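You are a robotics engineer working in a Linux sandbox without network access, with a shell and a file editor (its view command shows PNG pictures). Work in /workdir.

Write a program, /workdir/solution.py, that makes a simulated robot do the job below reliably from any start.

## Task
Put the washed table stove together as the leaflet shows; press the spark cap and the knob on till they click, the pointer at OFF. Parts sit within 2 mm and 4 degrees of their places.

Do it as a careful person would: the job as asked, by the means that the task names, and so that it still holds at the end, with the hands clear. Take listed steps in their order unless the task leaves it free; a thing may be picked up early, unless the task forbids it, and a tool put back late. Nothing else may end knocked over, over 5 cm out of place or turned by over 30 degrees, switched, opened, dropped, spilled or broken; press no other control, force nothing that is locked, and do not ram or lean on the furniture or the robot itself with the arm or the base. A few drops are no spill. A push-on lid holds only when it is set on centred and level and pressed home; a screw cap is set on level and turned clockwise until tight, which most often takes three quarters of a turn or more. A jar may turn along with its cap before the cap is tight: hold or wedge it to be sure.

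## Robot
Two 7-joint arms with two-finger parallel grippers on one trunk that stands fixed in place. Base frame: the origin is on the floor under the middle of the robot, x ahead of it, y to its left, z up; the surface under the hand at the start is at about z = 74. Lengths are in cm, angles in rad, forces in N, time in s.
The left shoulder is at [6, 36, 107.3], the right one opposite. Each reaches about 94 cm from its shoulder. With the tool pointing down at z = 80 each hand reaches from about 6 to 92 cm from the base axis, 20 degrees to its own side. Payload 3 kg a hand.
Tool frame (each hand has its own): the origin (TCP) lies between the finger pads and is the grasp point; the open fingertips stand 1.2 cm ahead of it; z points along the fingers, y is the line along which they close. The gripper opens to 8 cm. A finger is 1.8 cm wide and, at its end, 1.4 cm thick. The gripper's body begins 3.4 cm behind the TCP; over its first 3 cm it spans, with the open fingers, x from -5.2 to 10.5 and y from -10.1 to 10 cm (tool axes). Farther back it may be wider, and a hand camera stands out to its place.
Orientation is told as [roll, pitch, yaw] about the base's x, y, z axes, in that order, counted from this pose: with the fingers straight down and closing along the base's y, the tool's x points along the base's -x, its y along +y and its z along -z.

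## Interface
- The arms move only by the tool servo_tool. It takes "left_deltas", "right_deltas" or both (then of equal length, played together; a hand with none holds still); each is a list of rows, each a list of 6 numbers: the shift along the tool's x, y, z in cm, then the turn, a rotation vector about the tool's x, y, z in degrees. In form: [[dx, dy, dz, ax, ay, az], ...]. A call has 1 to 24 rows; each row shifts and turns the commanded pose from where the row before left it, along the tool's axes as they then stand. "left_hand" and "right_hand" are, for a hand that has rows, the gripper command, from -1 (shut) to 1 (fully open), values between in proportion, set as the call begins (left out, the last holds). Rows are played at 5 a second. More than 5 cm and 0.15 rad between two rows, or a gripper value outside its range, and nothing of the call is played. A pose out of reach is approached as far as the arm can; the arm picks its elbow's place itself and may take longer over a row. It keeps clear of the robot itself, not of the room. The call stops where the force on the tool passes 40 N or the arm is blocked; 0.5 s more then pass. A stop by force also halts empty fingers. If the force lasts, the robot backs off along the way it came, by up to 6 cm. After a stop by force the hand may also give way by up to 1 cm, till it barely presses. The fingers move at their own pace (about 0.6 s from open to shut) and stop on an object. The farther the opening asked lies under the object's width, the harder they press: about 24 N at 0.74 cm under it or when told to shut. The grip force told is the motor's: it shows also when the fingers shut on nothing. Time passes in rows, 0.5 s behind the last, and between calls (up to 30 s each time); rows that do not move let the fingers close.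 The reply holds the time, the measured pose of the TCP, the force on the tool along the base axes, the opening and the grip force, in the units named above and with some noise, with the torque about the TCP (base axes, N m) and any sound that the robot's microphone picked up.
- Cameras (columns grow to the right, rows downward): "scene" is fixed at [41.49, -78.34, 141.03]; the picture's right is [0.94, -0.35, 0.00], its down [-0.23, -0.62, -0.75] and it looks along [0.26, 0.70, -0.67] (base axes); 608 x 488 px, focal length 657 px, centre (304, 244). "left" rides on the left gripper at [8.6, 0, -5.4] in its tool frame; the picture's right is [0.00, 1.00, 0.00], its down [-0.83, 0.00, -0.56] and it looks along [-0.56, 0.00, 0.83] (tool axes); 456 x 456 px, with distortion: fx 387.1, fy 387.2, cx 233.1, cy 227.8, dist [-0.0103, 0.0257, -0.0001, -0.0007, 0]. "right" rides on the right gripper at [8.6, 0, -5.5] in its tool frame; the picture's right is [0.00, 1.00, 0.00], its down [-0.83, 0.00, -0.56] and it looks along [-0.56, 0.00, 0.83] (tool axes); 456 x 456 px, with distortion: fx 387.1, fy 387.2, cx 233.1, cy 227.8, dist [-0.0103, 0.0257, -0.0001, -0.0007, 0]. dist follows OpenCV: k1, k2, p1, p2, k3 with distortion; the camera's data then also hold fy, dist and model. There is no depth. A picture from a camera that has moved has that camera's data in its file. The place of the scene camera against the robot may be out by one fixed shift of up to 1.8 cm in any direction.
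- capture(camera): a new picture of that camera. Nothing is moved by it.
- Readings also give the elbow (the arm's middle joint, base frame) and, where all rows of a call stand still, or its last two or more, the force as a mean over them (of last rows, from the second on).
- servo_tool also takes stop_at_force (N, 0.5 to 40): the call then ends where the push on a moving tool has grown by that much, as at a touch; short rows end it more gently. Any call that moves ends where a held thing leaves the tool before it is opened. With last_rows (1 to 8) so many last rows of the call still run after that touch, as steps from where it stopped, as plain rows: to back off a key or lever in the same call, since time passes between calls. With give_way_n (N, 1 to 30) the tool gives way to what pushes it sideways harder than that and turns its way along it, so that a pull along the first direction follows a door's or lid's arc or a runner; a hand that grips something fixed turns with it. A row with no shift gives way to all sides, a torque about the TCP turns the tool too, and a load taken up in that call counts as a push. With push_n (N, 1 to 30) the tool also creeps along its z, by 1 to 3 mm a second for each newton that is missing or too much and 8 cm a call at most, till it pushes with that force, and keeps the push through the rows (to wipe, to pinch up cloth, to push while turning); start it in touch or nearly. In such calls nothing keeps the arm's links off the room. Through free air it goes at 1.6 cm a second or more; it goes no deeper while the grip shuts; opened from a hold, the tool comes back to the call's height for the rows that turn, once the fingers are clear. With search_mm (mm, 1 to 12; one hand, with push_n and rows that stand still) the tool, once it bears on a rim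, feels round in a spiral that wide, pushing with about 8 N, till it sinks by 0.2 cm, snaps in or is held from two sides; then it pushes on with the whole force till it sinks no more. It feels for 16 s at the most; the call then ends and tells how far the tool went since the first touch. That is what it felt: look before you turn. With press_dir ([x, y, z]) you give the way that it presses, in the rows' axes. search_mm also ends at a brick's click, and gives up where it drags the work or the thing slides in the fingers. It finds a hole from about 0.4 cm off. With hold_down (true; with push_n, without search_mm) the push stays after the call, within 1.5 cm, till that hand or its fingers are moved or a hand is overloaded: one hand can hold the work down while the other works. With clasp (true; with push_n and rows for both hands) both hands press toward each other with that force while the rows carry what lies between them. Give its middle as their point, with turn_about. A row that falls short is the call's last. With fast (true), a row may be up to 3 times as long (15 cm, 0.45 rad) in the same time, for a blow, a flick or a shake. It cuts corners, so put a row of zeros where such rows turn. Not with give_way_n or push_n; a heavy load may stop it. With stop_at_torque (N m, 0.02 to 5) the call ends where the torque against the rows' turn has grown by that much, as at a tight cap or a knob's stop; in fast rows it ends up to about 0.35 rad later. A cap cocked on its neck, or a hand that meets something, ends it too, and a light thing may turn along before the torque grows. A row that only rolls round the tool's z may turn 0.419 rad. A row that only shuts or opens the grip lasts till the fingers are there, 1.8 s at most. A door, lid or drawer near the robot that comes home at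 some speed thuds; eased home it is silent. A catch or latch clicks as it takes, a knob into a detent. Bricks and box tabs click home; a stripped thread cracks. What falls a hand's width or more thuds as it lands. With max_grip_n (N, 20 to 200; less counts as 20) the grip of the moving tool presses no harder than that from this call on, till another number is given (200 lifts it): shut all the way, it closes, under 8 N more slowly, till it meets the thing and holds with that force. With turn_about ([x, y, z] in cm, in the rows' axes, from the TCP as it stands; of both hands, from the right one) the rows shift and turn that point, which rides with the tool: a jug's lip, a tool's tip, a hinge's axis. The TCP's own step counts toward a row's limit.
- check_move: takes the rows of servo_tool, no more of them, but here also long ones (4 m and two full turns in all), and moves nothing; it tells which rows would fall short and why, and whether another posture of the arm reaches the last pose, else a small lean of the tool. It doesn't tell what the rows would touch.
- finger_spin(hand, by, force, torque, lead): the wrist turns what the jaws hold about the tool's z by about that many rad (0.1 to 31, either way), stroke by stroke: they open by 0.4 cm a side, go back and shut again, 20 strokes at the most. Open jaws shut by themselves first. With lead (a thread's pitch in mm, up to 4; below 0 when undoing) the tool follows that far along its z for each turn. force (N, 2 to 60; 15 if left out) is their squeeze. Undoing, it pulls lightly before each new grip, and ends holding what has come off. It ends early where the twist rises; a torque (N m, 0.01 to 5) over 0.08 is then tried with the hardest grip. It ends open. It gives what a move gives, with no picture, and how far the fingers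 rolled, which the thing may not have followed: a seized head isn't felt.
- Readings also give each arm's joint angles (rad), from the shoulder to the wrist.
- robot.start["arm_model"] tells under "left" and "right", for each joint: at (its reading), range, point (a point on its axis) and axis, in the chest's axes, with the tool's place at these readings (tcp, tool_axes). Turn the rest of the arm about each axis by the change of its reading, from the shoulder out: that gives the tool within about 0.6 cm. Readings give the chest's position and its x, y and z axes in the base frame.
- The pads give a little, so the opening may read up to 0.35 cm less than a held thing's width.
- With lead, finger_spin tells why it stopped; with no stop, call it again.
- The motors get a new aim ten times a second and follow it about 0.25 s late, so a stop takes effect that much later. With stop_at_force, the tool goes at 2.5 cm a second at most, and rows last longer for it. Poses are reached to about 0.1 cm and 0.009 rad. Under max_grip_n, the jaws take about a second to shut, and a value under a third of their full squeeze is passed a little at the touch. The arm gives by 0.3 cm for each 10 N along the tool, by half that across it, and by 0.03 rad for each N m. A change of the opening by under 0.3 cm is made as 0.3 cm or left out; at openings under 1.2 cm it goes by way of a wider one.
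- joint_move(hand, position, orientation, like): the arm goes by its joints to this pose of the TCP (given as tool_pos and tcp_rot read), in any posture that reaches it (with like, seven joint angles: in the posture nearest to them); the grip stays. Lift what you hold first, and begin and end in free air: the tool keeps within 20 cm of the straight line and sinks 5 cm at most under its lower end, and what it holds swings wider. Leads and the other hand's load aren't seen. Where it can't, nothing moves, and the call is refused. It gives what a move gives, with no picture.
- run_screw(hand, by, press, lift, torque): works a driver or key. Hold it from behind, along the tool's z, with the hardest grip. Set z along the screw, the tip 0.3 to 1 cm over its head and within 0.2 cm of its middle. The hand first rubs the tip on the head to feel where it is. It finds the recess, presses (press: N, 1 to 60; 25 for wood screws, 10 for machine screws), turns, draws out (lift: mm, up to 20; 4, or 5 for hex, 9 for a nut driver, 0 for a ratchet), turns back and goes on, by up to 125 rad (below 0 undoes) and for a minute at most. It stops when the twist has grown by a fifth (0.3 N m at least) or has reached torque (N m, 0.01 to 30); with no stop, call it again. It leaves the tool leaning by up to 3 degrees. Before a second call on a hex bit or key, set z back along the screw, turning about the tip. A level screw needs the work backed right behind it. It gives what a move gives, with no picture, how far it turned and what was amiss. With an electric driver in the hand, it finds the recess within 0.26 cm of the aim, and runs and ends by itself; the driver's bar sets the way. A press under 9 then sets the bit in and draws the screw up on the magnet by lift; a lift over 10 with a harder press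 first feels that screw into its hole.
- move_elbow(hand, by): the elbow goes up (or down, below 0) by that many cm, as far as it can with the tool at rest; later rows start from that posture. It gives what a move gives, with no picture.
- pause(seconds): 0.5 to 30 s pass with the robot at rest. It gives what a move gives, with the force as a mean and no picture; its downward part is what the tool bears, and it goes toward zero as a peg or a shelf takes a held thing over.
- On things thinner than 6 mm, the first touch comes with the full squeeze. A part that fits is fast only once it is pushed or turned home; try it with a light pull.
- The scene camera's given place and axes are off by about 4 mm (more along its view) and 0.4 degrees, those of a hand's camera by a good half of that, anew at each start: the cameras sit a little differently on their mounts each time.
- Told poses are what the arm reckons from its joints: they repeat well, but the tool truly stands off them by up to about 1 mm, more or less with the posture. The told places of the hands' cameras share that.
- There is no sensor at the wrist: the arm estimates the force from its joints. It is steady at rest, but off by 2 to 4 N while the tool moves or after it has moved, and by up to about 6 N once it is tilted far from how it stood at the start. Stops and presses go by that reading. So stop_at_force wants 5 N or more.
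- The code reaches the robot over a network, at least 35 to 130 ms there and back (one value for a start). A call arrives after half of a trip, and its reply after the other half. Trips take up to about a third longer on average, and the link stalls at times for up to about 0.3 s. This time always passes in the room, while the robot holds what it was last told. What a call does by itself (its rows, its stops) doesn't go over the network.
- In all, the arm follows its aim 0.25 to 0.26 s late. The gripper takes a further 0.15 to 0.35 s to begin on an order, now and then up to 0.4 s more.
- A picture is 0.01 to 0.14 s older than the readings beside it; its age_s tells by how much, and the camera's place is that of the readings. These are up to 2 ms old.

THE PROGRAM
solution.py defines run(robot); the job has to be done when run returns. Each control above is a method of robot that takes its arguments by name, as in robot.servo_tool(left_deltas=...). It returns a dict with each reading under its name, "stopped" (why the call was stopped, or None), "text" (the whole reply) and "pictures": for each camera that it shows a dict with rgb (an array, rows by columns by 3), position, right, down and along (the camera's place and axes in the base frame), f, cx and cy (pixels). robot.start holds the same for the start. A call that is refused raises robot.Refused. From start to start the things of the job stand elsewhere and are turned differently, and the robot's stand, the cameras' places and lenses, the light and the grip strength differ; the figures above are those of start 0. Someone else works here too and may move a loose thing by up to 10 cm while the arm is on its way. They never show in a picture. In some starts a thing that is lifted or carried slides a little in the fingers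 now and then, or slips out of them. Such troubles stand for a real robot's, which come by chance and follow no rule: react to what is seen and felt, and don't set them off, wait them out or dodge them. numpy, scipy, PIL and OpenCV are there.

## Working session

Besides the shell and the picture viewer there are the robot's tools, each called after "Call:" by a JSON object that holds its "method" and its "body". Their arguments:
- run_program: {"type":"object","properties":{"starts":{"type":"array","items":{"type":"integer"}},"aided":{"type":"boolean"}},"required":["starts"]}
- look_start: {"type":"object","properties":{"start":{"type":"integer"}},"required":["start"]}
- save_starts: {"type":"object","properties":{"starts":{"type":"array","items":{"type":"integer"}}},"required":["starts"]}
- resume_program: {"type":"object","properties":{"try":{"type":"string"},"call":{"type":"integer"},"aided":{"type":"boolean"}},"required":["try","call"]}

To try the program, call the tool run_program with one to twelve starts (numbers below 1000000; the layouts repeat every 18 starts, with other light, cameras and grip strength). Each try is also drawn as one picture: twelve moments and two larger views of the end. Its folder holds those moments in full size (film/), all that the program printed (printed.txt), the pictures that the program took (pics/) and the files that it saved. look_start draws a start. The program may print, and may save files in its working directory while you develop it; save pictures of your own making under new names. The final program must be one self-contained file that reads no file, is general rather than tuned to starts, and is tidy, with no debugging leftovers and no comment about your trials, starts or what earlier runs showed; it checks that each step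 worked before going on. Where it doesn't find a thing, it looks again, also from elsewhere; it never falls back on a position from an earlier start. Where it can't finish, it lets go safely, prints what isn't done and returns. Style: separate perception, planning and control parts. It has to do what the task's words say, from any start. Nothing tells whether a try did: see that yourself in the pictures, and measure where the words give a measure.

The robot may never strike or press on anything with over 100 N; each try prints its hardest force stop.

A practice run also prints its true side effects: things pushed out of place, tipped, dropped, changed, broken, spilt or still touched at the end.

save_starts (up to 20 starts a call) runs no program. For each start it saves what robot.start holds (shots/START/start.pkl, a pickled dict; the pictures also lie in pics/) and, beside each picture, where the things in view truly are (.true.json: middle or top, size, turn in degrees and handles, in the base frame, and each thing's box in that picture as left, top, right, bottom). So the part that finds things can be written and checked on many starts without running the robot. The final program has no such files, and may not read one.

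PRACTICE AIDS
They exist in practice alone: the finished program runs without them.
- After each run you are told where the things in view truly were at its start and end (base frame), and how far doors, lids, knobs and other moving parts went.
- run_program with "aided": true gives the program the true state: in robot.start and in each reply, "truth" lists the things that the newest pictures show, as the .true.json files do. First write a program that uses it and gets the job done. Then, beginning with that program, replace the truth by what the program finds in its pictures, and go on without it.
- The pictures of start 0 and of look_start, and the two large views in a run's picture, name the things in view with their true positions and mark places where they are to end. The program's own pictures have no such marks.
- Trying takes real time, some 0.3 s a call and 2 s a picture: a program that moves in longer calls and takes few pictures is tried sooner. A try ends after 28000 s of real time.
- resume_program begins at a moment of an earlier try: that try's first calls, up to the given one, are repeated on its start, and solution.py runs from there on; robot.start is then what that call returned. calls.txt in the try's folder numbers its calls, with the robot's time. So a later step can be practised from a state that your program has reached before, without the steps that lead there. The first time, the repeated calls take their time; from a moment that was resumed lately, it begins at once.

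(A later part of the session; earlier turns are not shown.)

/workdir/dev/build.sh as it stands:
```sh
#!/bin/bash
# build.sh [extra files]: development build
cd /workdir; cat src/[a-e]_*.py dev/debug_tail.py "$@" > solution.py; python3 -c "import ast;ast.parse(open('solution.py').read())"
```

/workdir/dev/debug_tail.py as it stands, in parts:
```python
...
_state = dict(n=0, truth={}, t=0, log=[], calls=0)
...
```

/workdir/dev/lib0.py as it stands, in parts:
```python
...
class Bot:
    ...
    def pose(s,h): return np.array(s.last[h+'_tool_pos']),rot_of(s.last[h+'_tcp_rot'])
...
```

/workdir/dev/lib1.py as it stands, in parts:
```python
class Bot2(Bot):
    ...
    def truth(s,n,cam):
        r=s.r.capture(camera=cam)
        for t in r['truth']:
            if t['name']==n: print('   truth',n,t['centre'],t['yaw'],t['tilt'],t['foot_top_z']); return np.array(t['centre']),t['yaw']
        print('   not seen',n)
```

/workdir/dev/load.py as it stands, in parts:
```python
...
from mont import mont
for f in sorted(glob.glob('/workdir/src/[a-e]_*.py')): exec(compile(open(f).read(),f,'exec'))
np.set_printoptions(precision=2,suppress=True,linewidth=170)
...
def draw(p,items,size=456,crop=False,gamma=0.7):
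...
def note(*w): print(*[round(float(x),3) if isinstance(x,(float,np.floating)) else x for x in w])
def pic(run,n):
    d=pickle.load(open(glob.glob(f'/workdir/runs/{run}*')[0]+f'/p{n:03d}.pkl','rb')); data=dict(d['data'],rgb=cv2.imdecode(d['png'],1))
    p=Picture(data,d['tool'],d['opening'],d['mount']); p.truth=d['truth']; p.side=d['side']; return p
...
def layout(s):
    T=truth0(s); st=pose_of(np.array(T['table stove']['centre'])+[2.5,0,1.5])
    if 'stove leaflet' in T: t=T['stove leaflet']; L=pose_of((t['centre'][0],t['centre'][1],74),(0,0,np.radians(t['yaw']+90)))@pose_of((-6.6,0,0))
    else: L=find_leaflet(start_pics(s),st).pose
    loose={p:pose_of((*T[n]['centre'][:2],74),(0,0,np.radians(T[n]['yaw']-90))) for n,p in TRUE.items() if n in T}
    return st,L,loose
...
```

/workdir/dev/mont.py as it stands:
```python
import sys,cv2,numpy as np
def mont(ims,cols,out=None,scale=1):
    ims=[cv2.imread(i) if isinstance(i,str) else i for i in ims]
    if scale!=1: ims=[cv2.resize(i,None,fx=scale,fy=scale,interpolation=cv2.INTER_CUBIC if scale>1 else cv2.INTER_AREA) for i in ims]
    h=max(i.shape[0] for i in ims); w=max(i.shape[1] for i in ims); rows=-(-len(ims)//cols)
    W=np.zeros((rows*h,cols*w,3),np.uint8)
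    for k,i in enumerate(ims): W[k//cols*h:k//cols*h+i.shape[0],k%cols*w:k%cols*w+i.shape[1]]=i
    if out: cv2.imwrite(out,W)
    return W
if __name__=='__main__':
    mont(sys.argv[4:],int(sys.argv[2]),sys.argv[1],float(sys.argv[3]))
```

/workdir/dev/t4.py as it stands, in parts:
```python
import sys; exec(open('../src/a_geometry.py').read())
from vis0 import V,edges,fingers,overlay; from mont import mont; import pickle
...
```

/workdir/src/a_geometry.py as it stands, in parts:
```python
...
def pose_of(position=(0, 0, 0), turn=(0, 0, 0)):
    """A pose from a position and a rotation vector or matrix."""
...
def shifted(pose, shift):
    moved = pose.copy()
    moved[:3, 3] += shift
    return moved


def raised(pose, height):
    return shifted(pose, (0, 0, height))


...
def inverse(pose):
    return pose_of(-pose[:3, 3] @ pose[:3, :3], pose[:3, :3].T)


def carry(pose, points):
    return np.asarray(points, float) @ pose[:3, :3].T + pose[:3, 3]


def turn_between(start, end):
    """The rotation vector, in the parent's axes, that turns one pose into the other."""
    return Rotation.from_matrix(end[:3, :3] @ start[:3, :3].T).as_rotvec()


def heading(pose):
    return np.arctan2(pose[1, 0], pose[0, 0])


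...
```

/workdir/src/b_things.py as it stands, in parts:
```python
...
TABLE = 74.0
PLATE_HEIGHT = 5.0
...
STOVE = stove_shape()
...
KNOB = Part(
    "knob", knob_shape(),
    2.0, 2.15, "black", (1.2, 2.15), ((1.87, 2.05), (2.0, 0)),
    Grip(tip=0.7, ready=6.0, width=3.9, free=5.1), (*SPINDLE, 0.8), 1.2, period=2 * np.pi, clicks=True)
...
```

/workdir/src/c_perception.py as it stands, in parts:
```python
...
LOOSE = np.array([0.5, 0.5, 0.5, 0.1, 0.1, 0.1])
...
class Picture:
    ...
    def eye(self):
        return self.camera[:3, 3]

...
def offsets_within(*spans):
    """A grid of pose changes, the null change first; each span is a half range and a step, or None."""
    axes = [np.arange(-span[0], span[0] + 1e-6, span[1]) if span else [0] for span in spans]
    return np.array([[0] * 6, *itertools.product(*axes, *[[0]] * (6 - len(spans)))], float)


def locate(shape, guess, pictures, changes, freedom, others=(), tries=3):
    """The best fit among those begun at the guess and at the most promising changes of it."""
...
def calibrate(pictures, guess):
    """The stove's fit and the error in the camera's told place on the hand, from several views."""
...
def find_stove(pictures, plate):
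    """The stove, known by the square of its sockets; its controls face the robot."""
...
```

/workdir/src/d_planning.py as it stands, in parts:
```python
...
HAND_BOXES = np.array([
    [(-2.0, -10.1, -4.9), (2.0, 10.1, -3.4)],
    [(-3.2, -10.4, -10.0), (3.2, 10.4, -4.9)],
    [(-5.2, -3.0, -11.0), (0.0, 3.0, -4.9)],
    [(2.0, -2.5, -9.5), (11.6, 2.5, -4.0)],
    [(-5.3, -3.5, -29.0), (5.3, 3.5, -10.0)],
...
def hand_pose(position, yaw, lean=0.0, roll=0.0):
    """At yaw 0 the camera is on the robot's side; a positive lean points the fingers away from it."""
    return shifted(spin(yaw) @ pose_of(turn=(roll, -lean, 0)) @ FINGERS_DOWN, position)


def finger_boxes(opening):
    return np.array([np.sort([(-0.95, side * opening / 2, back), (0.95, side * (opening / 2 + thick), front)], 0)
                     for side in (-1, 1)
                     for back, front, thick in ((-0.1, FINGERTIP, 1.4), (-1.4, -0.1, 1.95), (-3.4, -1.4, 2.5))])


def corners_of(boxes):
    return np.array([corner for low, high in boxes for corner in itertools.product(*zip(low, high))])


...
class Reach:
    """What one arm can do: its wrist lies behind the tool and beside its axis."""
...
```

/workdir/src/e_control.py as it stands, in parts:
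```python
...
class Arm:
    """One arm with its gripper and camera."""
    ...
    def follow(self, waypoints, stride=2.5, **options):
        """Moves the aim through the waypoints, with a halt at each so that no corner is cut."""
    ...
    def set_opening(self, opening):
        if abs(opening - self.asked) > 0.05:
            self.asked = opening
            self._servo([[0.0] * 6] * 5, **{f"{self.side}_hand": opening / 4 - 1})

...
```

```bash
cd /workdir/runs; for s in 20 23 24; do echo == $s; cat 012_start$s/notes.txt | cut -c1-170 | grep "seated\|calib\|reply\|push" ; done
```

```text
== 20
[21s c11 p6] calibrated left [65.942 -3.924 79.118] [-0.     0.002  0.003] 0.782 [-0.148  0.174 -0.293] [-0.001  0.005 -0.001] 5
[49s c26 p13] calibrated right [66.027 -3.932 79.142] [ 0.001 -0.    -0.001] 0.778 [-0.244  0.073 -0.225] [-0.004 -0.    -0.003] 5
[89s c52 p19] seated spill dish [-0.06   0.002 -0.001] -0.0 0.799 163 perched [-0.055  0.002 -0.019] 0.003 0.791
[116s c74 p23] seated burner body [-0.048  0.049  0.002] -0.0 0.793 444 perched [-0.039  0.054 -0.001] 0.004 0.788
[157s c102 p27] seated small crown [-0.114  0.018 -0.004] 0.0 0.78 155 perched [-0.011  0.023 -0.118] 0.01 0.829
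[187s c127 p31] seated flame disc [-0.04  -0.039  0.   ] -0.0 0.869 66 perched [-0.016 -0.04  -0.019] 0.01 0.88
[226s c151 p35] seated large crown [-0.114  0.129  0.006] 0.0 0.771 208 perched [-0.062  0.176  0.139] 0.05 0.622
[226s c151 p35] seated flame disc [-0.001  0.078 -0.001] -0.0 0.822 66 perched [-0.003  0.075 -0.004] 0.006 0.826
[269s c178 p39] seated flame ring [-0.004  0.067 -0.009] -0.0 0.602 213 perched [ 0.007  0.065 -0.049] 0.006 0.624
[269s c178 p39] seated flame disc [-0.019  0.078  0.001] 0.0 0.629 66 perched [-0.01   0.071  0.01 ] 0.01 0.64
[304s c201 p43] seated pan support [-0.1    0.042  0.003] 0.0 0.731 434 perched [-0.1    0.043  0.004] 0.001 0.735
[304s c201 p43] seated flame disc [0.    0.092 0.001] 0.0 0.583 66 perched [0.058 0.067 0.487] 0.048 0.57
[344s c224 p46]   reply right [54.18 -9.11 80.54] [-0.8, -0.5, 0.7] 4.94 stopped in row 2 (right hand): the force on the tool changed by as much as was asked; the command
[347s c227 p47] seated bezel [-0.035  0.045  0.002] -0.0 0.752 149 perched [-0.063  0.045  0.034] 0.005 0.756
[380s c249 p50]   reply left [53.96  1.87 81.29] [2.4, 2.0, 1.2] 2.05 stopped in row 3 (left hand): the force on the tool changed by as much as was asked; the commanded p
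[384s c252 p51] seated spark cap [ 0.074 -0.066 -0.001] 0.0 0.819 100 perched [ 0.088 -0.079 -0.036] 0.005 0.825
[393s c259 p51]   reply left [53.97  1.78 82.26] [0.7, 0.1, 1.2] 0.0 stopped in row 2 (left hand): the force on the tool changed by as much as was asked; the commanded po
[395s c260 p51]   reply left [53.98  1.71 82.12] [-6.7, 6.0, 22.3] 0.0  ['heard: snap']
[395s c260 p51] push 22 [-0.028 -0.069 -0.119] True
[396s c262 p52] seated spark cap [ 0.027  0.03  -0.003] -0.0 0.793 100 perched [ 0.13   0.038 -0.135] 0.003 0.835
[431s c284 p55]   reply right [54.2  -9.11 81.95] [-0.1, -0.6, 1.7] 3.89 stopped in row 3 (right hand): the force on the tool changed by as much as was asked; the command
[434s c287 p56] seated knob [0.102 0.012 0.004] -3.134 0.721 129 perched [0.057 0.054 0.09 ] 0.011 0.741
[445s c296 p56]   reply right [54.29 -9.08 83.33] [-0.2, -0.7, 1.6] 0.0 stopped in row 2 (right hand): the force on the tool changed by as much as was asked; the commande
[448s c297 p56]   reply right [54.3  -9.11 83.21] [-5.0, -5.2, 21.1] 0.0  ['heard: snap']
[448s c297 p56] push 22 [-0.024  0.007 -0.078] True
[449s c299 p57] seated knob [-0.007 -0.023 -0.001] -3.13 0.777 120 perched [ 0.02  -0.023 -0.024] 0.01 0.764
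== 23
[24s c14 p7] calibrated left [60.984 10.944 79.017] [-0.002  0.002  0.002] 0.749 [ 0.021 -0.077 -0.716] [ 0.001 -0.    -0.   ] 5
[53s c30 p14] calibrated right [61.003 10.98  79.051] [ 0.    -0.003 -0.   ] 0.722 [ 0.024 -0.116 -0.281] [ 0.001  0.002 -0.005] 5
[94s c56 p20] seated spill dish [-0.073  0.021 -0.   ] -0.0 0.858 168 perched [-0.061  0.024 -0.016] 0.003 0.857
[124s c81 p24] seated burner body [-0.037  0.045  0.001] -0.0 0.827 444 perched [-0.031  0.05  -0.002] 0.003 0.827
[159s c103 p28] seated small crown [-0.005 -0.035 -0.004] -0.0 0.754 154 perched [ 0.155 -0.045 -0.165] 0.019 0.854
[189s c127 p32] seated flame disc [ 0.141 -0.085  0.   ] 0.0 0.861 66 perched [ 0.183 -0.099 -0.035] 0.015 0.881
[228s c150 p36] seated large crown [-0.065 -0.003  0.004] 0.0 0.782 206 perched [-0.079 -0.003  0.029] 0.001 0.783
[228s c150 p36] seated flame disc [ 0.029 -0.07  -0.001] 0.0 0.793 66 perched [-0.007 -0.066  0.034] 0.011 0.797
[270s c177 p40] seated flame ring [-0.048  0.021 -0.006] 0.0 0.664 215 perched [-0.048  0.019 -0.031] 0.006 0.69
[270s c177 p40] seated flame disc [ 0.131 -0.076  0.001] 0.0 0.611 66 perched [ 0.153 -0.081  0.009] 0.012 0.632
[307s c202 p44] seated pan support [ 0.017 -0.056 -0.012] -0.001 0.758 449 perched [ 0.018 -0.057 -0.02 ] 0.001 0.761
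[307s c202 p44] seated flame disc [ 0.331 -0.246 -0.   ] 0.0 0.443 66 perched [ 0.142 -0.061  0.051] 0.011 0.644
[343s c221 p47]   reply right [49.19  5.81 80.41] [-0.6, 1.0, 0.1] 4.98 stopped in row 2 (right hand): the force on the tool changed by as much as was asked; the commande
[346s c224 p48] seated bezel [0.08  0.033 0.007] -0.0 0.75 155 perched [0.002 0.031 0.113] 0.007 0.799
[385s c251 p52] seated spark cap [ 0.088 -0.091 -0.001] 0.0 0.793 100 perched [ 0.102 -0.102 -0.034] 0.005 0.805
[398s c261 p52]   reply left [49.1  16.61 82.08] [-3.9, 3.0, 21.2] 0.0  ['heard: snap']
[398s c261 p52] push 22 [ 0.033 -0.026 -0.048] True
[399s c263 p53] seated spark cap [ 0.012  0.085 -0.003] 0.0 0.778 100 perched [ 0.125  0.094 -0.137] 0.006 0.82
[432s c284 p56]   reply right [49.21  5.82 81.85] [0.8, -0.4, 0.7] 3.9 stopped in row 3 (right hand): the force on the tool changed by as much as was asked; the commanded
[436s c287 p57] seated knob [ 0.117 -0.01   0.003] -3.131 0.709 129 perched [ 0.047 -0.005  0.149] 0.008 0.818
[446s c296 p57]   reply right [49.18  5.78 83.31] [-0.2, 0.3, -1.3] 0.0 stopped in row 2 (right hand): the force on the tool changed by as much as was asked; the commande
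[448s c297 p57]   reply right [49.17  5.79 83.2 ] [-9.1, -9.3, 21.2] 0.0  ['heard: snap']
[448s c297 p57] push 22 [-0.039  0.014 -0.118] True
[450s c299 p58] seated knob [-0.     0.028  0.002] -3.133 0.806 121 perched [-0.014  0.034  0.06 ] 0.024 0.825
== 24
[19s c11 p6] calibrated left [66.04   1.003 79.255] [-0.002 -0.002  0.008] 0.768 [-0.104  0.166  0.189] [-0.003 -0.002 -0.012] 5
[47s c26 p13] calibrated right [66.056  1.011 78.944] [ 0.001 -0.002 -0.   ] 0.733 [0.132 0.103 0.148] [-0.002  0.     0.002] 5
[103s c58 p21] seated spill dish [-0.031  0.02  -0.002] -0.0 0.733 163 perched [-0.009  0.02  -0.04 ] 0.005 0.76
[130s c81 p25] seated burner body [ 0.026 -0.043  0.001] -0.0 0.781 444 perched [ 0.041 -0.036 -0.002] 0.007 0.774
[168s c106 p29] seated small crown [-0.04   0.057 -0.004] 0.0 0.689 155 perched [ 0.072  0.006 -0.132] 0.013 0.728
[195s c128 p33] seated flame disc [ 0.033 -0.055  0.   ] 0.0 0.853 66 perched [ 0.093 -0.075 -0.054] 0.02 0.877
[234s c152 p37] seated large crown [0.078 0.027 0.002] 0.0 0.649 213 perched [0.096 0.045 0.02 ] 0.005 0.695
[234s c152 p37] seated flame disc [ 0.012 -0.095 -0.001] 0.0 0.806 65 perched [-0.001 -0.094  0.002] 0.01 0.813
[277s c179 p41] seated flame ring [-0.311 -0.077 -0.001] 0.0 0.392 217 perched [-0.48  -0.051  0.486] 0.102 0.668
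[277s c179 p41] seated flame disc [-0.077 -0.043  0.002] 0.0 0.65 66 perched [ 0.01  -0.088 -0.014] 0.098 0.702
[311s c202 p45] seated pan support [-0.029  0.078 -0.015] 0.001 0.716 421 perched [-0.027  0.077 -0.036] 0.001 0.732
[311s c202 p45] seated flame disc [-0.062 -0.053  0.001] 0.0 0.643 66 perched [-0.029 -0.059  0.057] 0.119 0.633
[352s c227 p49] seated bezel [-0.041  0.079  0.005] -0.0 0.604 157 perched [-0.066  0.063  0.079] 0.01 0.689
[384s c248 p52]   reply left [54.    6.7  81.45] [0.6, 1.9, 2.4] 2.08 stopped in row 3 (left hand): the force on the tool changed by as much as was asked; the commanded p
[388s c251 p53] seated spark cap [ 0.067 -0.079 -0.002] 0.0 0.781 100 perched [ 0.091 -0.108 -0.062] 0.005 0.809
[399s c259 p53]   reply left [54.14  6.67 82.19] [-5.6, 4.1, 22.1] 0.0  ['heard: snap']
[399s c259 p53] push 22 [ 0.083  0.035 -0.132] True
[400s c261 p54] seated spark cap [ 0.07   0.061 -0.003] 0.0 0.766 99 perched [ 0.163  0.07  -0.115] 0.004 0.798
[441s c277 p55]   reply right [ 71.61 -37.84  77.45] [0.3, 0.6, 2.6] 6.04 stopped in row 4 (right hand): the force on the tool changed by as much as was asked; the comman
[549s c330 p59]   reply right [51.79  4.79 82.14] [-0.3, -0.2, -0.3] 3.88 stopped in row 8 (right hand): the force on the tool changed by as much as was asked; the comman
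[562s c342 p61] seated knob [0.093 0.077 0.003] -3.133 0.678 129 perched [0.048 0.081 0.073] 0.004 0.705
[571s c350 p61]   reply right [54.33 -4.06 83.32] [0.7, -0.3, -0.1] 0.0 stopped in row 2 (right hand): the force on the tool changed by as much as was asked; the commande
[573s c351 p61]   reply right [54.35 -4.09 83.15] [-5.3, -2.1, 21.0] 0.0  ['heard: snap']
[573s c351 p61] push 22 [0.01  0.019 0.074] True
[574s c353 p62] seated knob [ 0.02   0.21  -0.001] -3.126 0.715 125 perched [ 0.031  0.209 -0.023] 0.003 0.74
```

```bash
cd /workdir/dev; grep calib ../runs/012_start18/notes.txt ../runs/012_start22/notes.txt; sed -i "s#f'/workdir/runs/{run}\*'#f'/workdir/runs/{run}'#" load.py; sed -i "s#^def pic(run,n):#def pic(run,n):\n    run='*_start%d'%run if isinstance(run,int) else run+'*'#; s#glob.glob(f'/workdir/runs/{run}')\[0\]#sorted(glob.glob(f'/workdir/runs/{run}'))[-1]#" load.py; cat > v1.py <<'EOF'
from load import *
s=21
P=[pic(s,n) for n in range(9,14)]
print([p.side for p in P], P[0].lens, P[0].distortion)
st=pose_of(np.array(P[0].truth['table stove']['centre'])+[2.5,0,1.5])
ims=[]
for p in P:
    seen = locate(STOVE, st, [p], offsets_within((1.2, 0.1), (1.2, 0.1)), LOOSE * (1, 1, 1, 0.1, 0.1, 0.3))
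    print(seen.pose[:3,3]-st[:3,3],turn_between(st,seen.pose).round(3),seen.backing,seen.count)
    ims.append(draw(p,[(STOVE,seen.pose)]))
mont(ims,3,'/workdir/pics/a.png')
EOF
python3 v1.py
```

```text
../runs/012_start18/notes.txt:[20s c11 p6] calibrated left [71.027 -4.041 79.095] [-0.002 -0.     0.001] 0.81 [-0.275  0.005 -0.187] [0.001 0.003 0.001] 5
../runs/012_start18/notes.txt:[50s c26 p13] calibrated right [70.929 -4.01  79.418] [-0.004  0.004  0.012] 0.473 [-0.009  0.326 -0.655] [ 0.004 -0.002 -0.01 ] 5
../runs/012_start22/notes.txt:[21s c11 p6] calibrated left [71.022  0.983 79.07 ] [ 0.    -0.001  0.001] 0.789 [-0.146 -0.078  0.215] [ 0.001  0.003 -0.002] 5
../runs/012_start22/notes.txt:[51s c26 p13] calibrated right [70.977  1.012 79.19 ] [-0.001 -0.001  0.003] 0.784 [-0.222  0.216  0.357] [ 0.005  0.001 -0.006] 5
['right', 'right', 'right', 'right', 'right'] [[387.1   0.  233.1]
 [  0.  387.2 227.8]] [-0.01  0.03 -0.   -0.    0.  ]
[ 0.03  0.03 -0.19] [-0. -0.  0.] 0.6273843002623142 799
[-0.03  0.1  -0.16] [ 0. -0.  0.] 0.6761716443006234 658
[ 0.04  0.02 -0.11] [-0.  0.  0.] 0.7706997810389672 548
[ 0.03 -0.04 -0.21] [-0. -0.  0.] 0.7994662572471195 648
[-0.01  0.08 -0.21] [-0. -0.  0.] 0.6535409345772402 775
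```

View /workdir/pics/a.png

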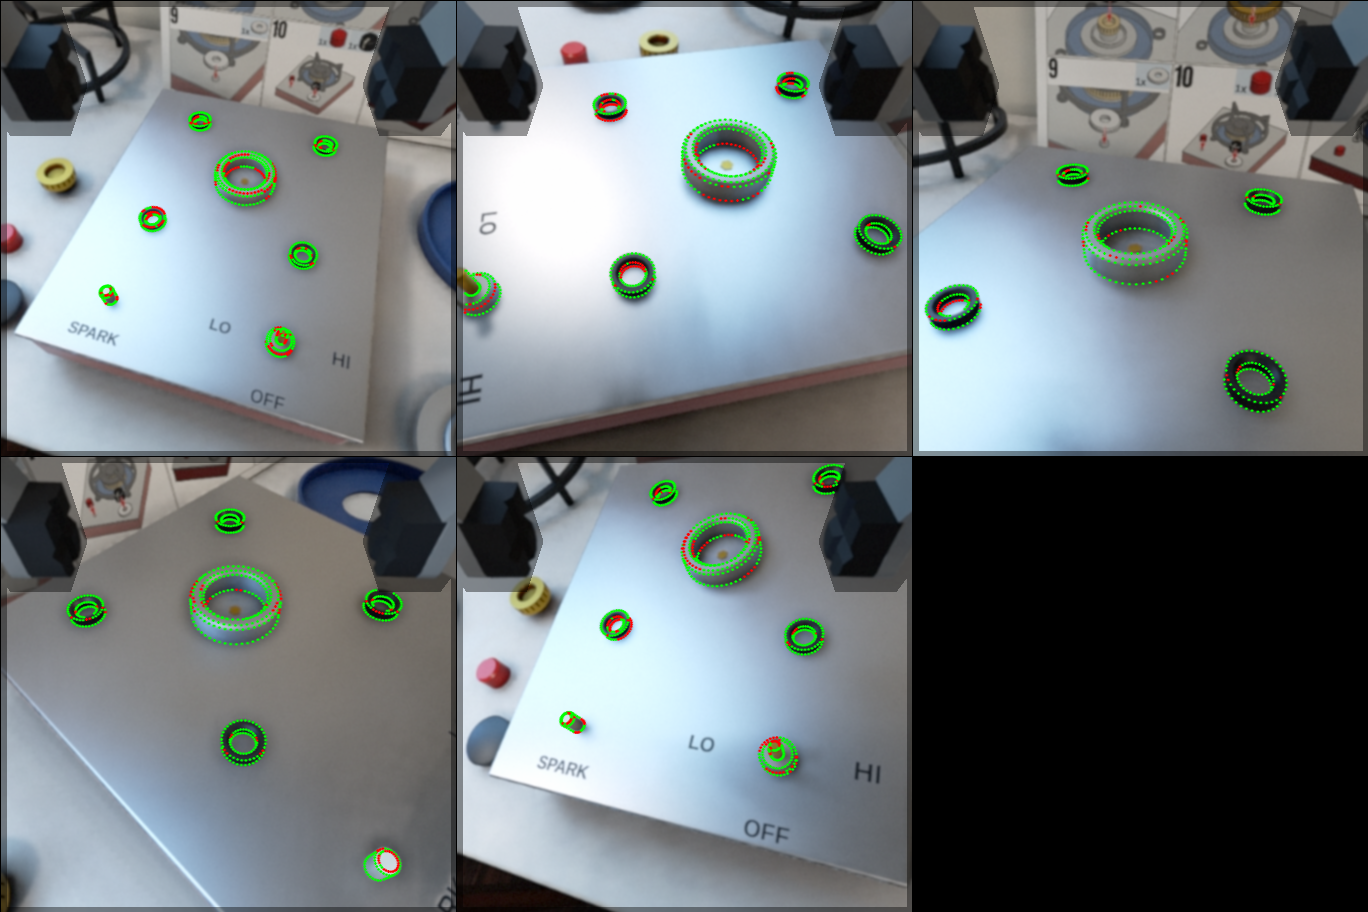

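```bash
cd /workdir/dev; cat > v2.py <<'EOF'
from load import *
np.set_printoptions(precision=3)
for s in (21,18):
    S=[pic(s,n) for n in range(2)]
    g=find_stove(S,79); st=pose_of(np.array(pic(s,5).truth['table stove']['centre'])+[2.5,0,1.5])
    print('guess',g.pose[:3,3]-st[:3,3],heading(g.pose),g.backing)
    P=[pic(s,n) for n in range(9,14)]
    for p in P:
        seen = locate(STOVE, g.pose, [p], offsets_within((1.2, 0.1), (1.2, 0.1)), LOOSE * (1, 1, 1, 0.1, 0.1, 0.3))
        print(seen.pose[:3,3]-st[:3,3],turn_between(st,seen.pose).round(3),seen.backing,seen.count)
    for guess in (g.pose,st):
        P=[pic(s,n) for n in range(9,14)]
        f,m=calibrate(P,guess); print(f.pose[:3,3]-st[:3,3],turn_between(st,f.pose),f.backing,m[:3,3],turn_between(np.eye(4),m))
EOF
python3 v2.py
```

```text
guess [-0.303  0.197  0.349] 5.8895959090336194e-05 0.64102475554843
[-0.143 -0.006 -0.033] [-0.    -0.004  0.003] 0.5414805262320619 802
[-0.298 -0.376  0.318] [-0.007  0.007  0.009] 0.33507290232935394 623
[-0.422  0.008  0.256] [0.018 0.003 0.009] 0.35454764911843656 539
[-0.237  0.168  0.243] [-0.019  0.001 -0.003] 0.31158457441444454 645
[-0.421 -0.156  0.219] [-0.006  0.005  0.002] 0.3600567594626701 759
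[-0.123 -0.02   0.219] [-0.006 -0.     0.017] 0.37016770346807554 [-0.183  0.195  0.035] [ 0.     0.004 -0.014]
[-0.039  0.019 -0.043] [ 0.    -0.002 -0.   ] 0.680001532250026 [ 0.012 -0.026 -0.151] [-0.003  0.     0.003]
guess [0.099 0.159 0.024] 0.00016052906695766884 0.7522200531666029
[ 0.353  0.147 -0.476] [ 0.003 -0.001  0.003] 0.7346341908573237 801
[-0.205 -0.074 -0.062] [-0.011  0.011  0.009] 0.39875814515126806 612
[ 0.152  0.135 -0.055] [0.005 0.007 0.006] 0.43420020771972684 543
[-0.128  0.104 -0.042] [0.013 0.005 0.001] 0.42097146441497213 633
[-0.255  0.057 -0.046] [-0.008  0.005 -0.002] 0.38327948611346385 776
[-0.071 -0.01   0.418] [-0.004  0.004  0.012] 0.4734050526766467 [-0.009  0.326 -0.655] [ 0.004 -0.002 -0.01 ]
[-0.071 -0.03   0.17 ] [-0.004  0.001  0.003] 0.5966553625450608 [-0.023  0.138 -0.62 ] [ 0.003 -0.002 -0.003]
```

```bash
cd /workdir && cat > dev/sub.py <<'EOF'
def sub(path, old, new, count=1):
    path={'a':'a_geometry','b':'b_things','c':'c_perception','d':'d_planning','e':'e_control'}.get(path,path)
    if '/' not in path: path='/workdir/src/'+path+'.py'
    s=open(path).read(); assert old in s, (path, old[:70]); open(path,'w').write(s.replace(old,new,count))
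EOF
cd dev; python3 - <<'EOF'
from sub import sub
sub('c','''    spread = np.array([0.5, 0.5, 0.25, 0.002, 0.002, 0.03, 0.25, 0.25, 0.25, 0.008, 0.008, 0.008])''','''    spread = np.array([0.5, 0.5, 0.02, 0.001, 0.001, 0.03, 0.25, 0.25, 0.4, 0.005, 0.005, 0.004])''')
sub('c','''        seen = locate(STOVE, guess, [picture], offsets_within((1.2, 0.1), (1.2, 0.1)), LOOSE * (1, 1, 1, 0.1, 0.1, 0.3))
''','''        changes = offsets_within((1.35, 0.135), (1.35, 0.135), (1.2, 0.3))
        seen = locate(STOVE, guess, [picture], changes, LOOSE * (1, 1, 1, 0.1, 0.1, 0.3), tries=4)
''')
sub('e','''        self.stove_for = dict.fromkeys(self.arms, found.pose)
''','''        self.stove_for = dict.fromkeys(self.arms, raised(found.pose, TABLE + PLATE_HEIGHT - found.pose[2, 3]))
''')
EOF
cat > v2.py <<'EOF'
from load import *
np.set_printoptions(precision=3)
for s in (21,18,20,22,23,24):
    o=1 if s==23 else 0
    S=[pic(s,n) for n in range(2)] if not o else [pic(s,2)]
    g=find_stove(S,79); st=pose_of(np.array(pic(s,5).truth['table stove']['centre'])+[2.5,0,1.5]); g.pose[2,3]=79
    for r in (range(2,7),range(9,14)):
        P=[pic(s,n+o) for n in r]; t=time.time()
        f,m=calibrate(P,g.pose); print(s,P[0].side,f.pose[:3,3]-st[:3,3],turn_between(st,f.pose),round(f.backing,2),m[:3,3],turn_between(np.eye(4),m),round(time.time()-t,1))
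EOF
python3 v2.py; grep -n "" ../runs/012_start24/notes.txt | sed -n '/plan knob/,$p' | cut -c1-200
```

```text
21 left [0.015 0.03  0.026] [ 0.002 -0.001 -0.001] 0.74 [-0.083  0.206  0.594] [ 0.004 -0.003  0.001] 3.2
21 right [-0.039  0.02  -0.025] [ 0.    -0.002  0.   ] 0.68 [ 0.01  -0.005 -0.162] [-0.002  0.     0.003] 2.5
18 left [ 0.028 -0.04   0.058] [-0.001 -0.    -0.   ] 0.81 [-0.27  -0.026 -0.158] [0.    0.003 0.003] 2.8
18 right [-0.035  0.001  0.082] [-0.001  0.     0.003] 0.76 [ 0.042  0.054 -0.708] [ 0.003 -0.004 -0.002] 3.0
20 left [-0.052  0.08   0.065] [0.    0.001 0.002] 0.79 [-0.131  0.129 -0.269] [-0.001  0.004  0.   ] 3.3
20 right [0.027 0.068 0.106] [ 0.001 -0.    -0.001] 0.78 [-0.24   0.043 -0.202] [-0.004 -0.    -0.002] 3.0
22 left [ 0.023 -0.016  0.048] [ 0.    -0.001  0.001] 0.79 [-0.141 -0.095  0.23 ] [ 0.001  0.003 -0.001] 3.5
22 right [-0.023  0.015  0.141] [-0.    -0.001  0.003] 0.78 [-0.216  0.175  0.392] [ 0.004  0.001 -0.005] 3.4
23 left [-0.016 -0.056  0.005] [-0.001  0.001  0.001] 0.75 [ 0.017 -0.09  -0.708] [ 0.001 -0.     0.   ] 2.7
23 right [ 0.003 -0.02   0.034] [ 0.    -0.002 -0.001] 0.72 [ 0.035 -0.127 -0.26 ] [ 0.001  0.001 -0.004] 3.1
24 left [0.04  0.001 0.142] [-0.001 -0.002  0.004] 0.75 [-0.089  0.09   0.276] [-0.003 -0.003 -0.008] 3.0
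24 right [ 0.056  0.011 -0.039] [ 0.    -0.001 -0.   ] 0.73 [0.131 0.12  0.137] [-0.001  0.     0.001] 2.9
93:[400s c261 p54] plan knob right (array([0., 0., 0.]), np.float64(-3.2707024046167117))
94:[416s c267 p55] standing knob [ 73.69  -35.254  73.947] -1.025 0.499 57
95:[441s c277 p55]   reply right [ 71.61 -37.84  77.45] [0.3, 0.6, 2.6] 6.04 stopped in row 4 (right hand): the force on the tool changed by as much as was asked; the commanded pose now lies on the ro
96:[443s c278 p55] plan knob right (array([0., 0., 0.]), np.float64(-3.3815200208587695))
97:[444s c280 p56] standing knob [ 73.439 -34.36   73.9  ] -0.122 0.802 129
98:[452s c288 p56] grip knob [ 0.001  0.02  -0.09 ] 3.88
99:[454s c290 p57] held knob [-0.03  -0.019  1.806] [-0.005 -0.009  0.002] 0.848 100 slid [-0.045 -0.019  1.814] [-0.007 -0.014  0.003] 0.854
100:[461s c293 p58] held knob [-0.003 -0.013  1.797] [-0.     0.011 -0.002] 0.875 100 slid [ 0.005 -0.013  1.793] [ 0.     0.012 -0.002] 0.876
101:[461s c293 p58] stove [0. 0. 0.] 0.0 0.0 0
102:[496s c314 p58] set knob False [-24.014 -31.076   1.18 ] [ 0.002  0.062 -0.004]
103:[510s c321 p59] held knob [-0.005 -0.024  1.793] [ 0.006 -0.007 -0.001] 0.859 100 slid [-0.003 -0.025  1.792] [ 0.007 -0.006 -0.002] 0.859
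104:[510s c321 p59] stove [0. 0. 0.] 0.0 0.0 0
105:[549s c330 p59]   reply right [51.79  4.79 82.14] [-0.3, -0.2, -0.3] 3.88 stopped in row 8 (right hand): the force on the tool changed by as much as was asked; the commanded pose now lies on the r
106:[549s c330 p59] set knob False [-2.474  8.955  0.544] [ 0.005 -0.006 -0.005]
107:[551s c332 p60] held knob [ 0.024 -0.016  1.78 ] [-0.005  0.006 -0.002] 0.808 100 slid [ 0.032 -0.015  1.775] [-0.005  0.007 -0.002] 0.802
108:[551s c332 p60] stove [0.014 0.245 0.007] 0.003 0.56 95
109:[559s c339 p60] set knob True [ 0.001 -0.027  0.011] [0.006 0.003 0.006]
110:[562s c342 p61] stove [0.011 0.083 0.   ] -0.001 0.447 61
111:[562s c342 p61] seated knob [0.093 0.077 0.003] -3.133 0.678 129 perched [0.048 0.081 0.073] 0.004 0.705
112:[571s c350 p61]   reply right [54.33 -4.06 83.32] [0.7, -0.3, -0.1] 0.0 stopped in row 2 (right hand): the force on the tool changed by as much as was asked; the commanded pose now lies on the row
113:[573s c351 p61]   reply right [54.35 -4.09 83.15] [-5.3, -2.1, 21.0] 0.0  ['heard: snap']
114:[573s c351 p61] push 22 [0.01  0.019 0.074] True
115:[574s c353 p62] stove [-0.285  0.028  0.006] -0.001 0.248 14
116:[574s c353 p62] seated knob [ 0.02   0.21  -0.001] -3.126 0.715 125 perched [ 0.031  0.209 -0.023] 0.003 0.74
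```

View /workdir/runs/012_start24/film.png

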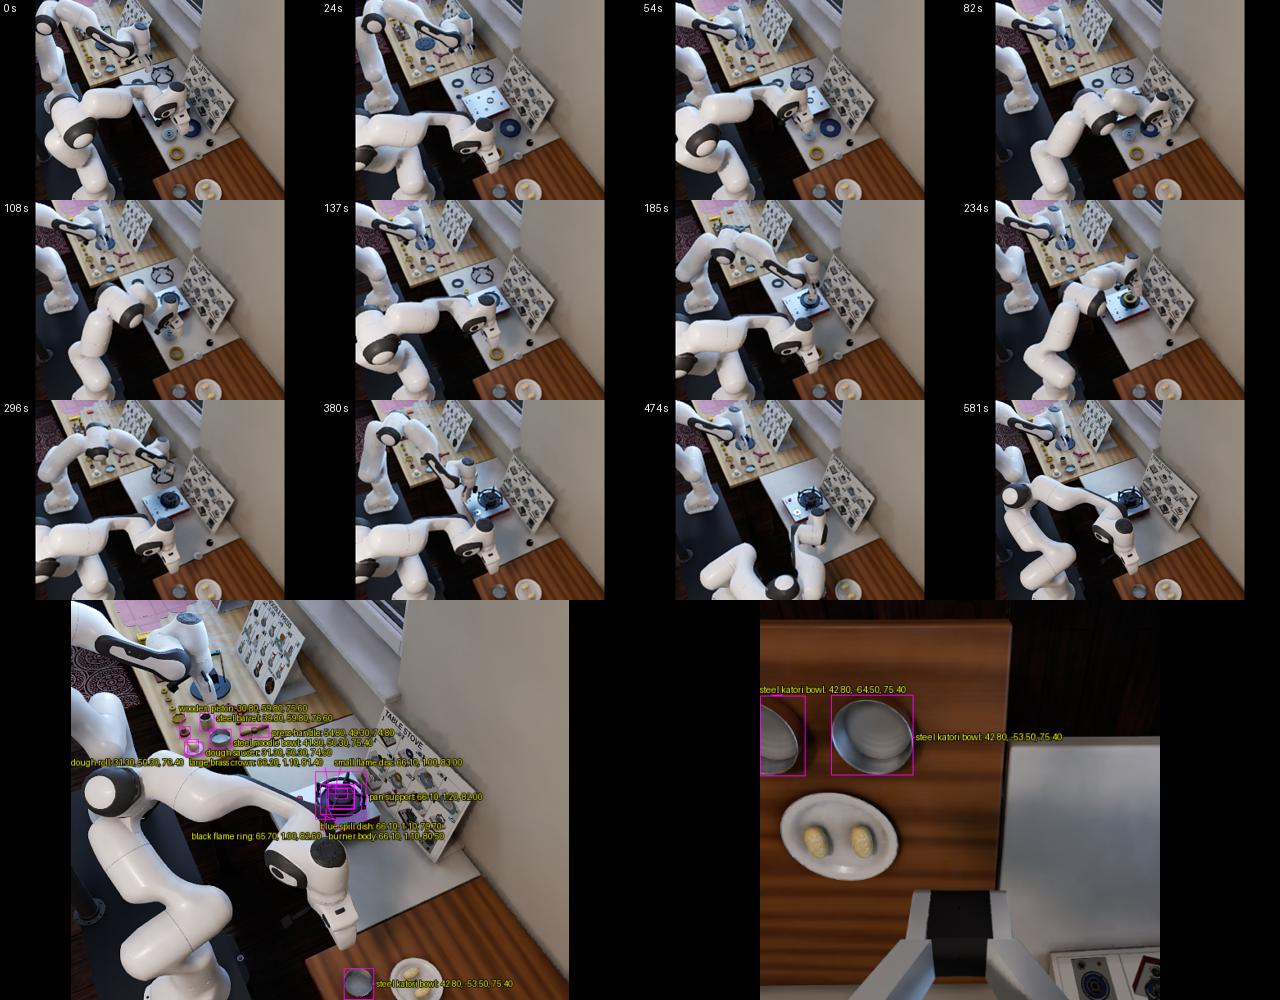

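```bash
cd /workdir/dev; python3 - <<'EOF'
import pickle,numpy as np
np.set_printoptions(precision=3,suppress=True)
st=pickle.load(open('/workdir/shots/0/start.pkl','rb'))
for h in ('left','right'):
    m=st['arm_model'][h]
    for k in m: print(h,k,np.array(m[k]).tolist())
L=pickle.load(open('/workdir/runs/012_start24/log.pkl','rb'))
for l in L:
    if l['side']=='right' and l['t']>395 and l['call']%4==0: print(l['call'],l['t'],l['pose'][:3,3],np.array(l['joints']))
EOF
```

```text
left at [0.38502, -0.06964, 0.08465, 2.1567, 0.0075, 1.05418, 0.46932]
left range [[-2.86234, 2.86234], [-1.72788, 1.72788], [-2.86234, 2.86234], [0.10472, 3.03687], [-2.86234, 2.86234], [-0.57596, 3.12414], [-3.64774, 2.07694]]
left point [[6.0, 36.0, 0.0], [6.0, 36.0, 0.0], [3.96, 36.83, 31.52], [11.3, 33.1, 32.1], [44.75, 16.21, 20.3], [44.75, 16.21, 20.3], [52.61, 12.25, 9.61]]
left axis [[0.0, 0.0, -1.0], [0.3756, 0.9268, 0.0], [0.0644, -0.0261, -0.9976], [0.4524, 0.8918, 0.0059], [-0.7768, 0.3908, 0.4939], [0.4491, 0.8935, -0.0006], [0.0002, 0.0006, 1.0]]
left slides [False, False, False, False, False, False, False]
left tcp [52.6, 12.25, -0.39]
left tool_axes [[-1.0, -0.0035, 0.0002], [-0.0035, 1.0, -0.0006], [-0.0002, -0.0006, -1.0]]
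right at [0.05969, -0.03002, 0.0281, 2.11202, 0.00035, 1.06116, 0.08814]
right range [[-2.86234, 2.86234], [-1.72788, 1.72788], [-2.86234, 2.86234], [0.10472, 3.03687], [-2.86234, 2.86234], [-0.57596, 3.12414], [-3.64774, 2.07694]]
right point [[6.0, -36.0, 0.0], [6.0, -36.0, 0.0], [5.06, -36.06, 31.59], [13.27, -35.33, 31.83], [50.65, -32.05, 20.24], [50.65, -32.05, 20.24], [59.4, -31.29, 9.53]]
right axis [[0.0, 0.0, 1.0], [-0.0597, 0.9982, 0.0], [-0.0299, -0.0018, 0.9996], [-0.0876, 0.9962, -0.0008], [0.8688, 0.076, -0.4892], [-0.0875, 0.9962, -0.0006], [-0.0015, -0.0007, -1.0]]
right slides [False, False, False, False, False, False, False]
right tcp [59.39, -31.3, -0.47]
right tool_axes [[-1.0, 0.0005, 0.0015], [0.0005, 1.0, -0.0007], [-0.0015, -0.0007, -1.0]]
264 408.4 [ 37.91 -45.13 101.76] [ 0.051 -0.656 -0.339  2.8   -0.244  0.986 -0.082]
268 417.4 [ 68.56 -36.87 101.25] [ 1.007  1.613 -1.915  1.737  1.557  1.918  2.068]
272 429.7 [ 70.27 -31.52  78.13] [ 1.066  1.422 -1.279  1.714  1.461  1.269 -3.625]
276 439.7 [ 72.01 -38.54  77.53] [ 0.791  1.166 -1.002  1.665  1.152  1.002 -3.643]
284 447.6 [ 73.45 -34.36  77.43] [ 0.813  1.185 -0.99   1.595  1.127  1.023 -3.437]
288 452.4 [ 73.44 -34.34  75.71] [ 0.803  1.216 -0.976  1.581  1.157  1.009 -3.452]
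292 461.3 [ 62.92 -17.84  94.64] [-0.838  1.609  1.766  1.897 -1.538  1.778 -3.644]
296 463.7 [ 62.91 -17.84  94.64] [-0.838  1.607  1.765  1.897 -1.538  1.778 -3.644]
300 478.9 [ 41.06 -33.28  83.18] [-1.686  1.237  1.463  2.726 -1.518  1.243  1.133]
304 488.3 [ 30.8  -35.81  83.1 ] [-1.004 -1.218  1.641  3.032  1.566  1.237 -0.754]
308 491.3 [ 30.57 -35.61  82.98] [-0.993 -1.241  1.651  3.033  1.573  1.262 -0.744]
312 494.4 [ 30.37 -35.38  82.87] [-0.984 -1.248  1.656  3.035  1.576  1.276 -0.737]
316 506.6 [ 85.21 -32.07  93.17] [-2.831 -1.412  1.826  0.431  1.229  1.648 -0.604]
320 509.6 [ 85.21 -32.14  93.2 ] [-2.831 -1.412  1.826  0.435  1.227  1.648 -0.607]
324 526.0 [ 50.19 -28.22  86.69] [-1.426 -1.241  1.632  2.442  1.381  1.288 -0.668]
328 541.4 [38.57 -2.24 82.75] [-0.888 -1.267  1.744  2.372  1.48   1.248  0.047]
336 555.7 [54.24 -3.94 83.02] [-1.368 -1.314  1.782  1.998  1.417  1.281 -0.061]
340 560.5 [54.28 -3.98 81.52] [-1.381 -1.325  1.81   1.991  1.436  1.26  -0.066]
344 565.8 [54.42 -3.99 85.58] [-1.361 -1.283  1.74   2.     1.372  1.307 -0.169]
348 569.3 [54.41 -4.15 83.55] [-1.368 -1.299  1.778  2.005  1.408  1.267 -0.182]
352 574.4 [54.3  -4.07 85.73] [-1.356 -1.269  1.745  2.007  1.358  1.288 -0.168]
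```

```bash
cd /workdir/dev; python3 - <<'EOF'
from sub import sub
sub('e','''        self.reach = Reach(shoulder, tuple(model["range"][-1]))
''','''        handedness = -np.sign(np.dot(model["axis"][-1], model["tool_axes"][2]))
        self.reach = Reach(shoulder, tuple(sorted(handedness * np.array(model["range"][-1]))))
''')
EOF
python3 - <<'EOF'
from load import *
ims=[]
for s in (11,12,13,16):
    ims.append(cv2.imread(f'/workdir/shots/{s}/pics/000_scene.png'))
    st,L,loose=layout(s); print(s,'stove',st[:2,3],'leaflet foot',L[:2,3],round(heading(L),3),'knob',loose[KNOB][:2,3],'rel leaflet',carry(inverse(L),loose[KNOB][:3,3])[:2],'rel stove',(loose[KNOB]-st)[:2,3])
mont(ims,2,'/workdir/pics/a.png')
for s in range(18):
    st,L,loose=layout(s); print(s,st[:2,3],(L-st)[:2,3],{p.name[:5]:(q-st)[:2,3].round(0).tolist() for p,q in loose.items() if (q-st)[0,3]>9})
EOF
```

```text
11 stove [71.  6.] leaflet foot [83.9  -0.58] -0.017 knob [ 93.6 -28.5] rel leaflet [ 10.18 -27.74] rel stove [ 22.6 -34.5]
12 stove [61. 11.] leaflet foot [74.7   3.58] 0.017 knob [ 82.9 -24.5] rel leaflet [  7.71 -28.22] rel stove [ 21.9 -35.5]
13 stove [61. 11.] leaflet foot [74.1   4.23] -0.035 knob [ 80.1 -22.7] rel leaflet [  6.93 -26.7 ] rel stove [ 19.1 -33.7]
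16 stove [66.  6.] leaflet foot [79.7  1.1] 0.0 knob [ 86.  -29.1] rel leaflet [  6.3 -30.2] rel stove [ 20.  -35.1]
0 [71. -4.] [13.8 -8. ] {'pan s': [9.0, 28.0], 'knob': [13.0, -35.0]}
1 [61. 11.] [ 14.3 -10.5] {'pan s': [13.0, 25.0]}
2 [66. -4.] [12.9  -8.33] {'bezel': [15.0, -37.0]}
3 [71.  6.] [13.5  -8.33] {'pan s': [15.0, 26.0], 'bezel': [11.0, -35.0]}
4 [71.  1.] [14.2  -5.62] {'knob': [11.0, -34.0]}
5 [61. 11.] [12.7  -6.53] {'pan s': [9.0, 27.0], 'knob': [10.0, -33.0]}
6 [66.  1.] [ 12.4  -11.42] {}
7 [71.  6.] [12.7  -9.23] {'pan s': [12.0, 27.0], 'knob': [11.0, -35.0]}
8 [56. 16.] [13.8 -8. ] {'small': [14.0, 22.0]}
9 [66.  6.] [12.3 -6.3] {'pan s': [11.0, 26.0], 'knob': [15.0, -35.0]}
10 [61. 11.] [13.8  -5.82] {'knob': [10.0, -36.0]}
11 [71.  6.] [12.9  -6.58] {'knob': [23.0, -34.0]}
12 [61. 11.] [13.7  -7.42] {'pan s': [13.0, 35.0], 'knob': [22.0, -36.0]}
13 [61. 11.] [13.1  -6.77] {'knob': [19.0, -34.0]}
14 [66.  6.] [14.05 -8.05] {'pan s': [15.0, 26.0]}
15 [66. -4.] [13.8 -8. ] {'pan s': [12.0, 27.0], 'knob': [9.0, -36.0]}
16 [66.  6.] [13.7 -4.9] {'pan s': [11.0, 30.0], 'knob': [20.0, -35.0]}
17 [71. 11.] [13.3  -8.48] {'pan s': [15.0, 25.0], 'knob': [13.0, -36.0]}
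```

View /workdir/pics/a.png

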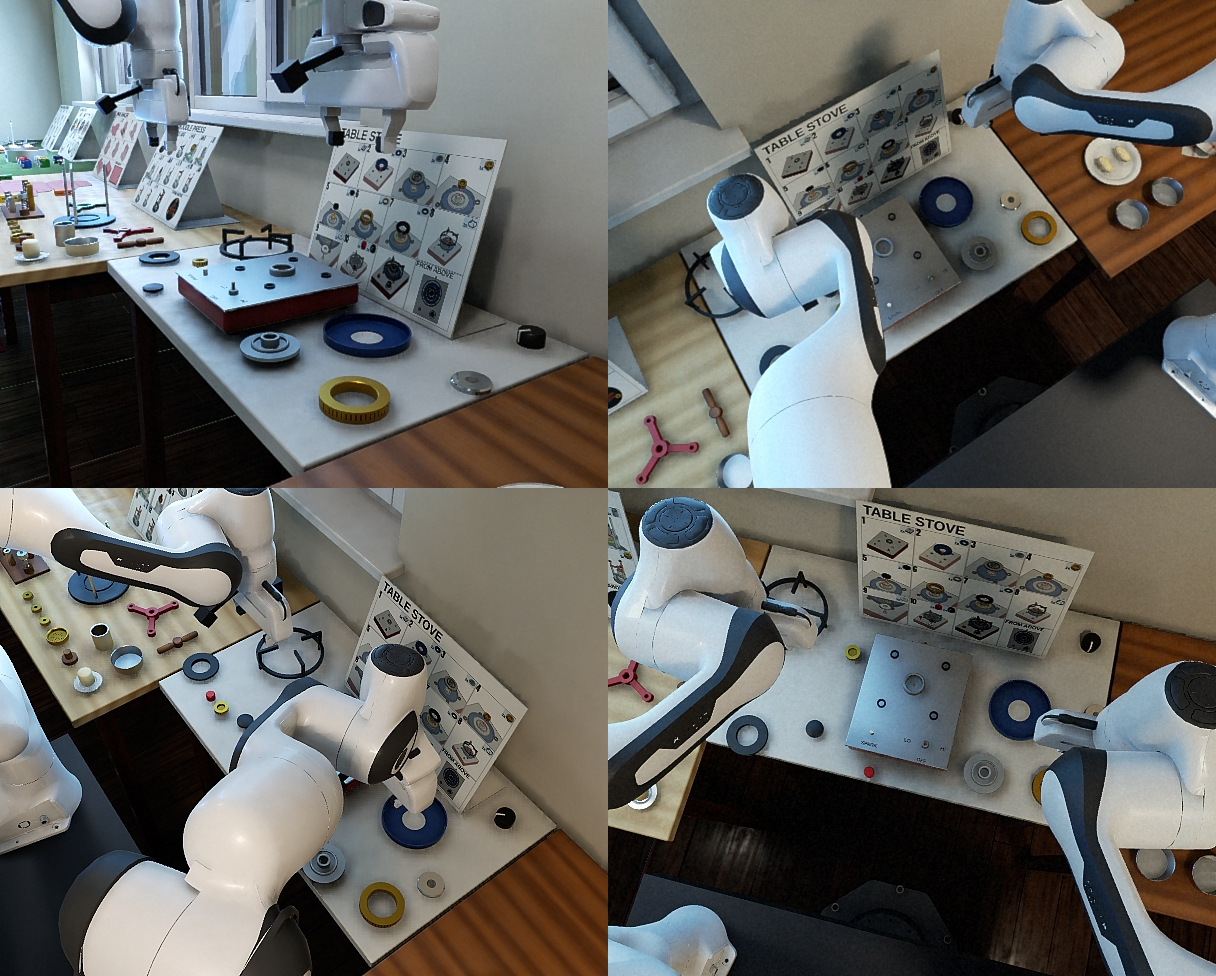

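```bash
cd /workdir/dev; cat > x1.py <<'EOF'


def run(robot):
    arm = Arm(robot, 'right')
    arm.set_opening(0)
    arm.follow([hand_pose((60, -38, 100), 0)])
    for yaw, lean, z in ((0, 1.0, 88), (0, 0.0, 80), (0, 0.15, 80), (0, 0.3, 80), (np.pi / 2, 0, 80), (np.pi / 4, 0, 80), (np.pi / 4, 0.3, 80), (-np.pi / 2, 0, 80), (np.pi, 0, 80)):
        start = hand_pose((74, -38, z), yaw, lean)
        arm.follow([raised(start, 6), start])
        ok = arm.follow([shifted(start, (20, 0, 0))], 1.0, stop_at_force=7)
        model = carry(arm.pose, corners_of(np.vstack([HAND_BOXES, finger_boxes(0)])))[:, 0].max()
        print(round(yaw, 2), lean, ok, arm.pose[:3, 3], 'model reaches', round(model, 2), _state['log'][-1]['force'])
        arm.follow([start])
EOF
bash build.sh dev/x1.py
```

```text
(no output)
```

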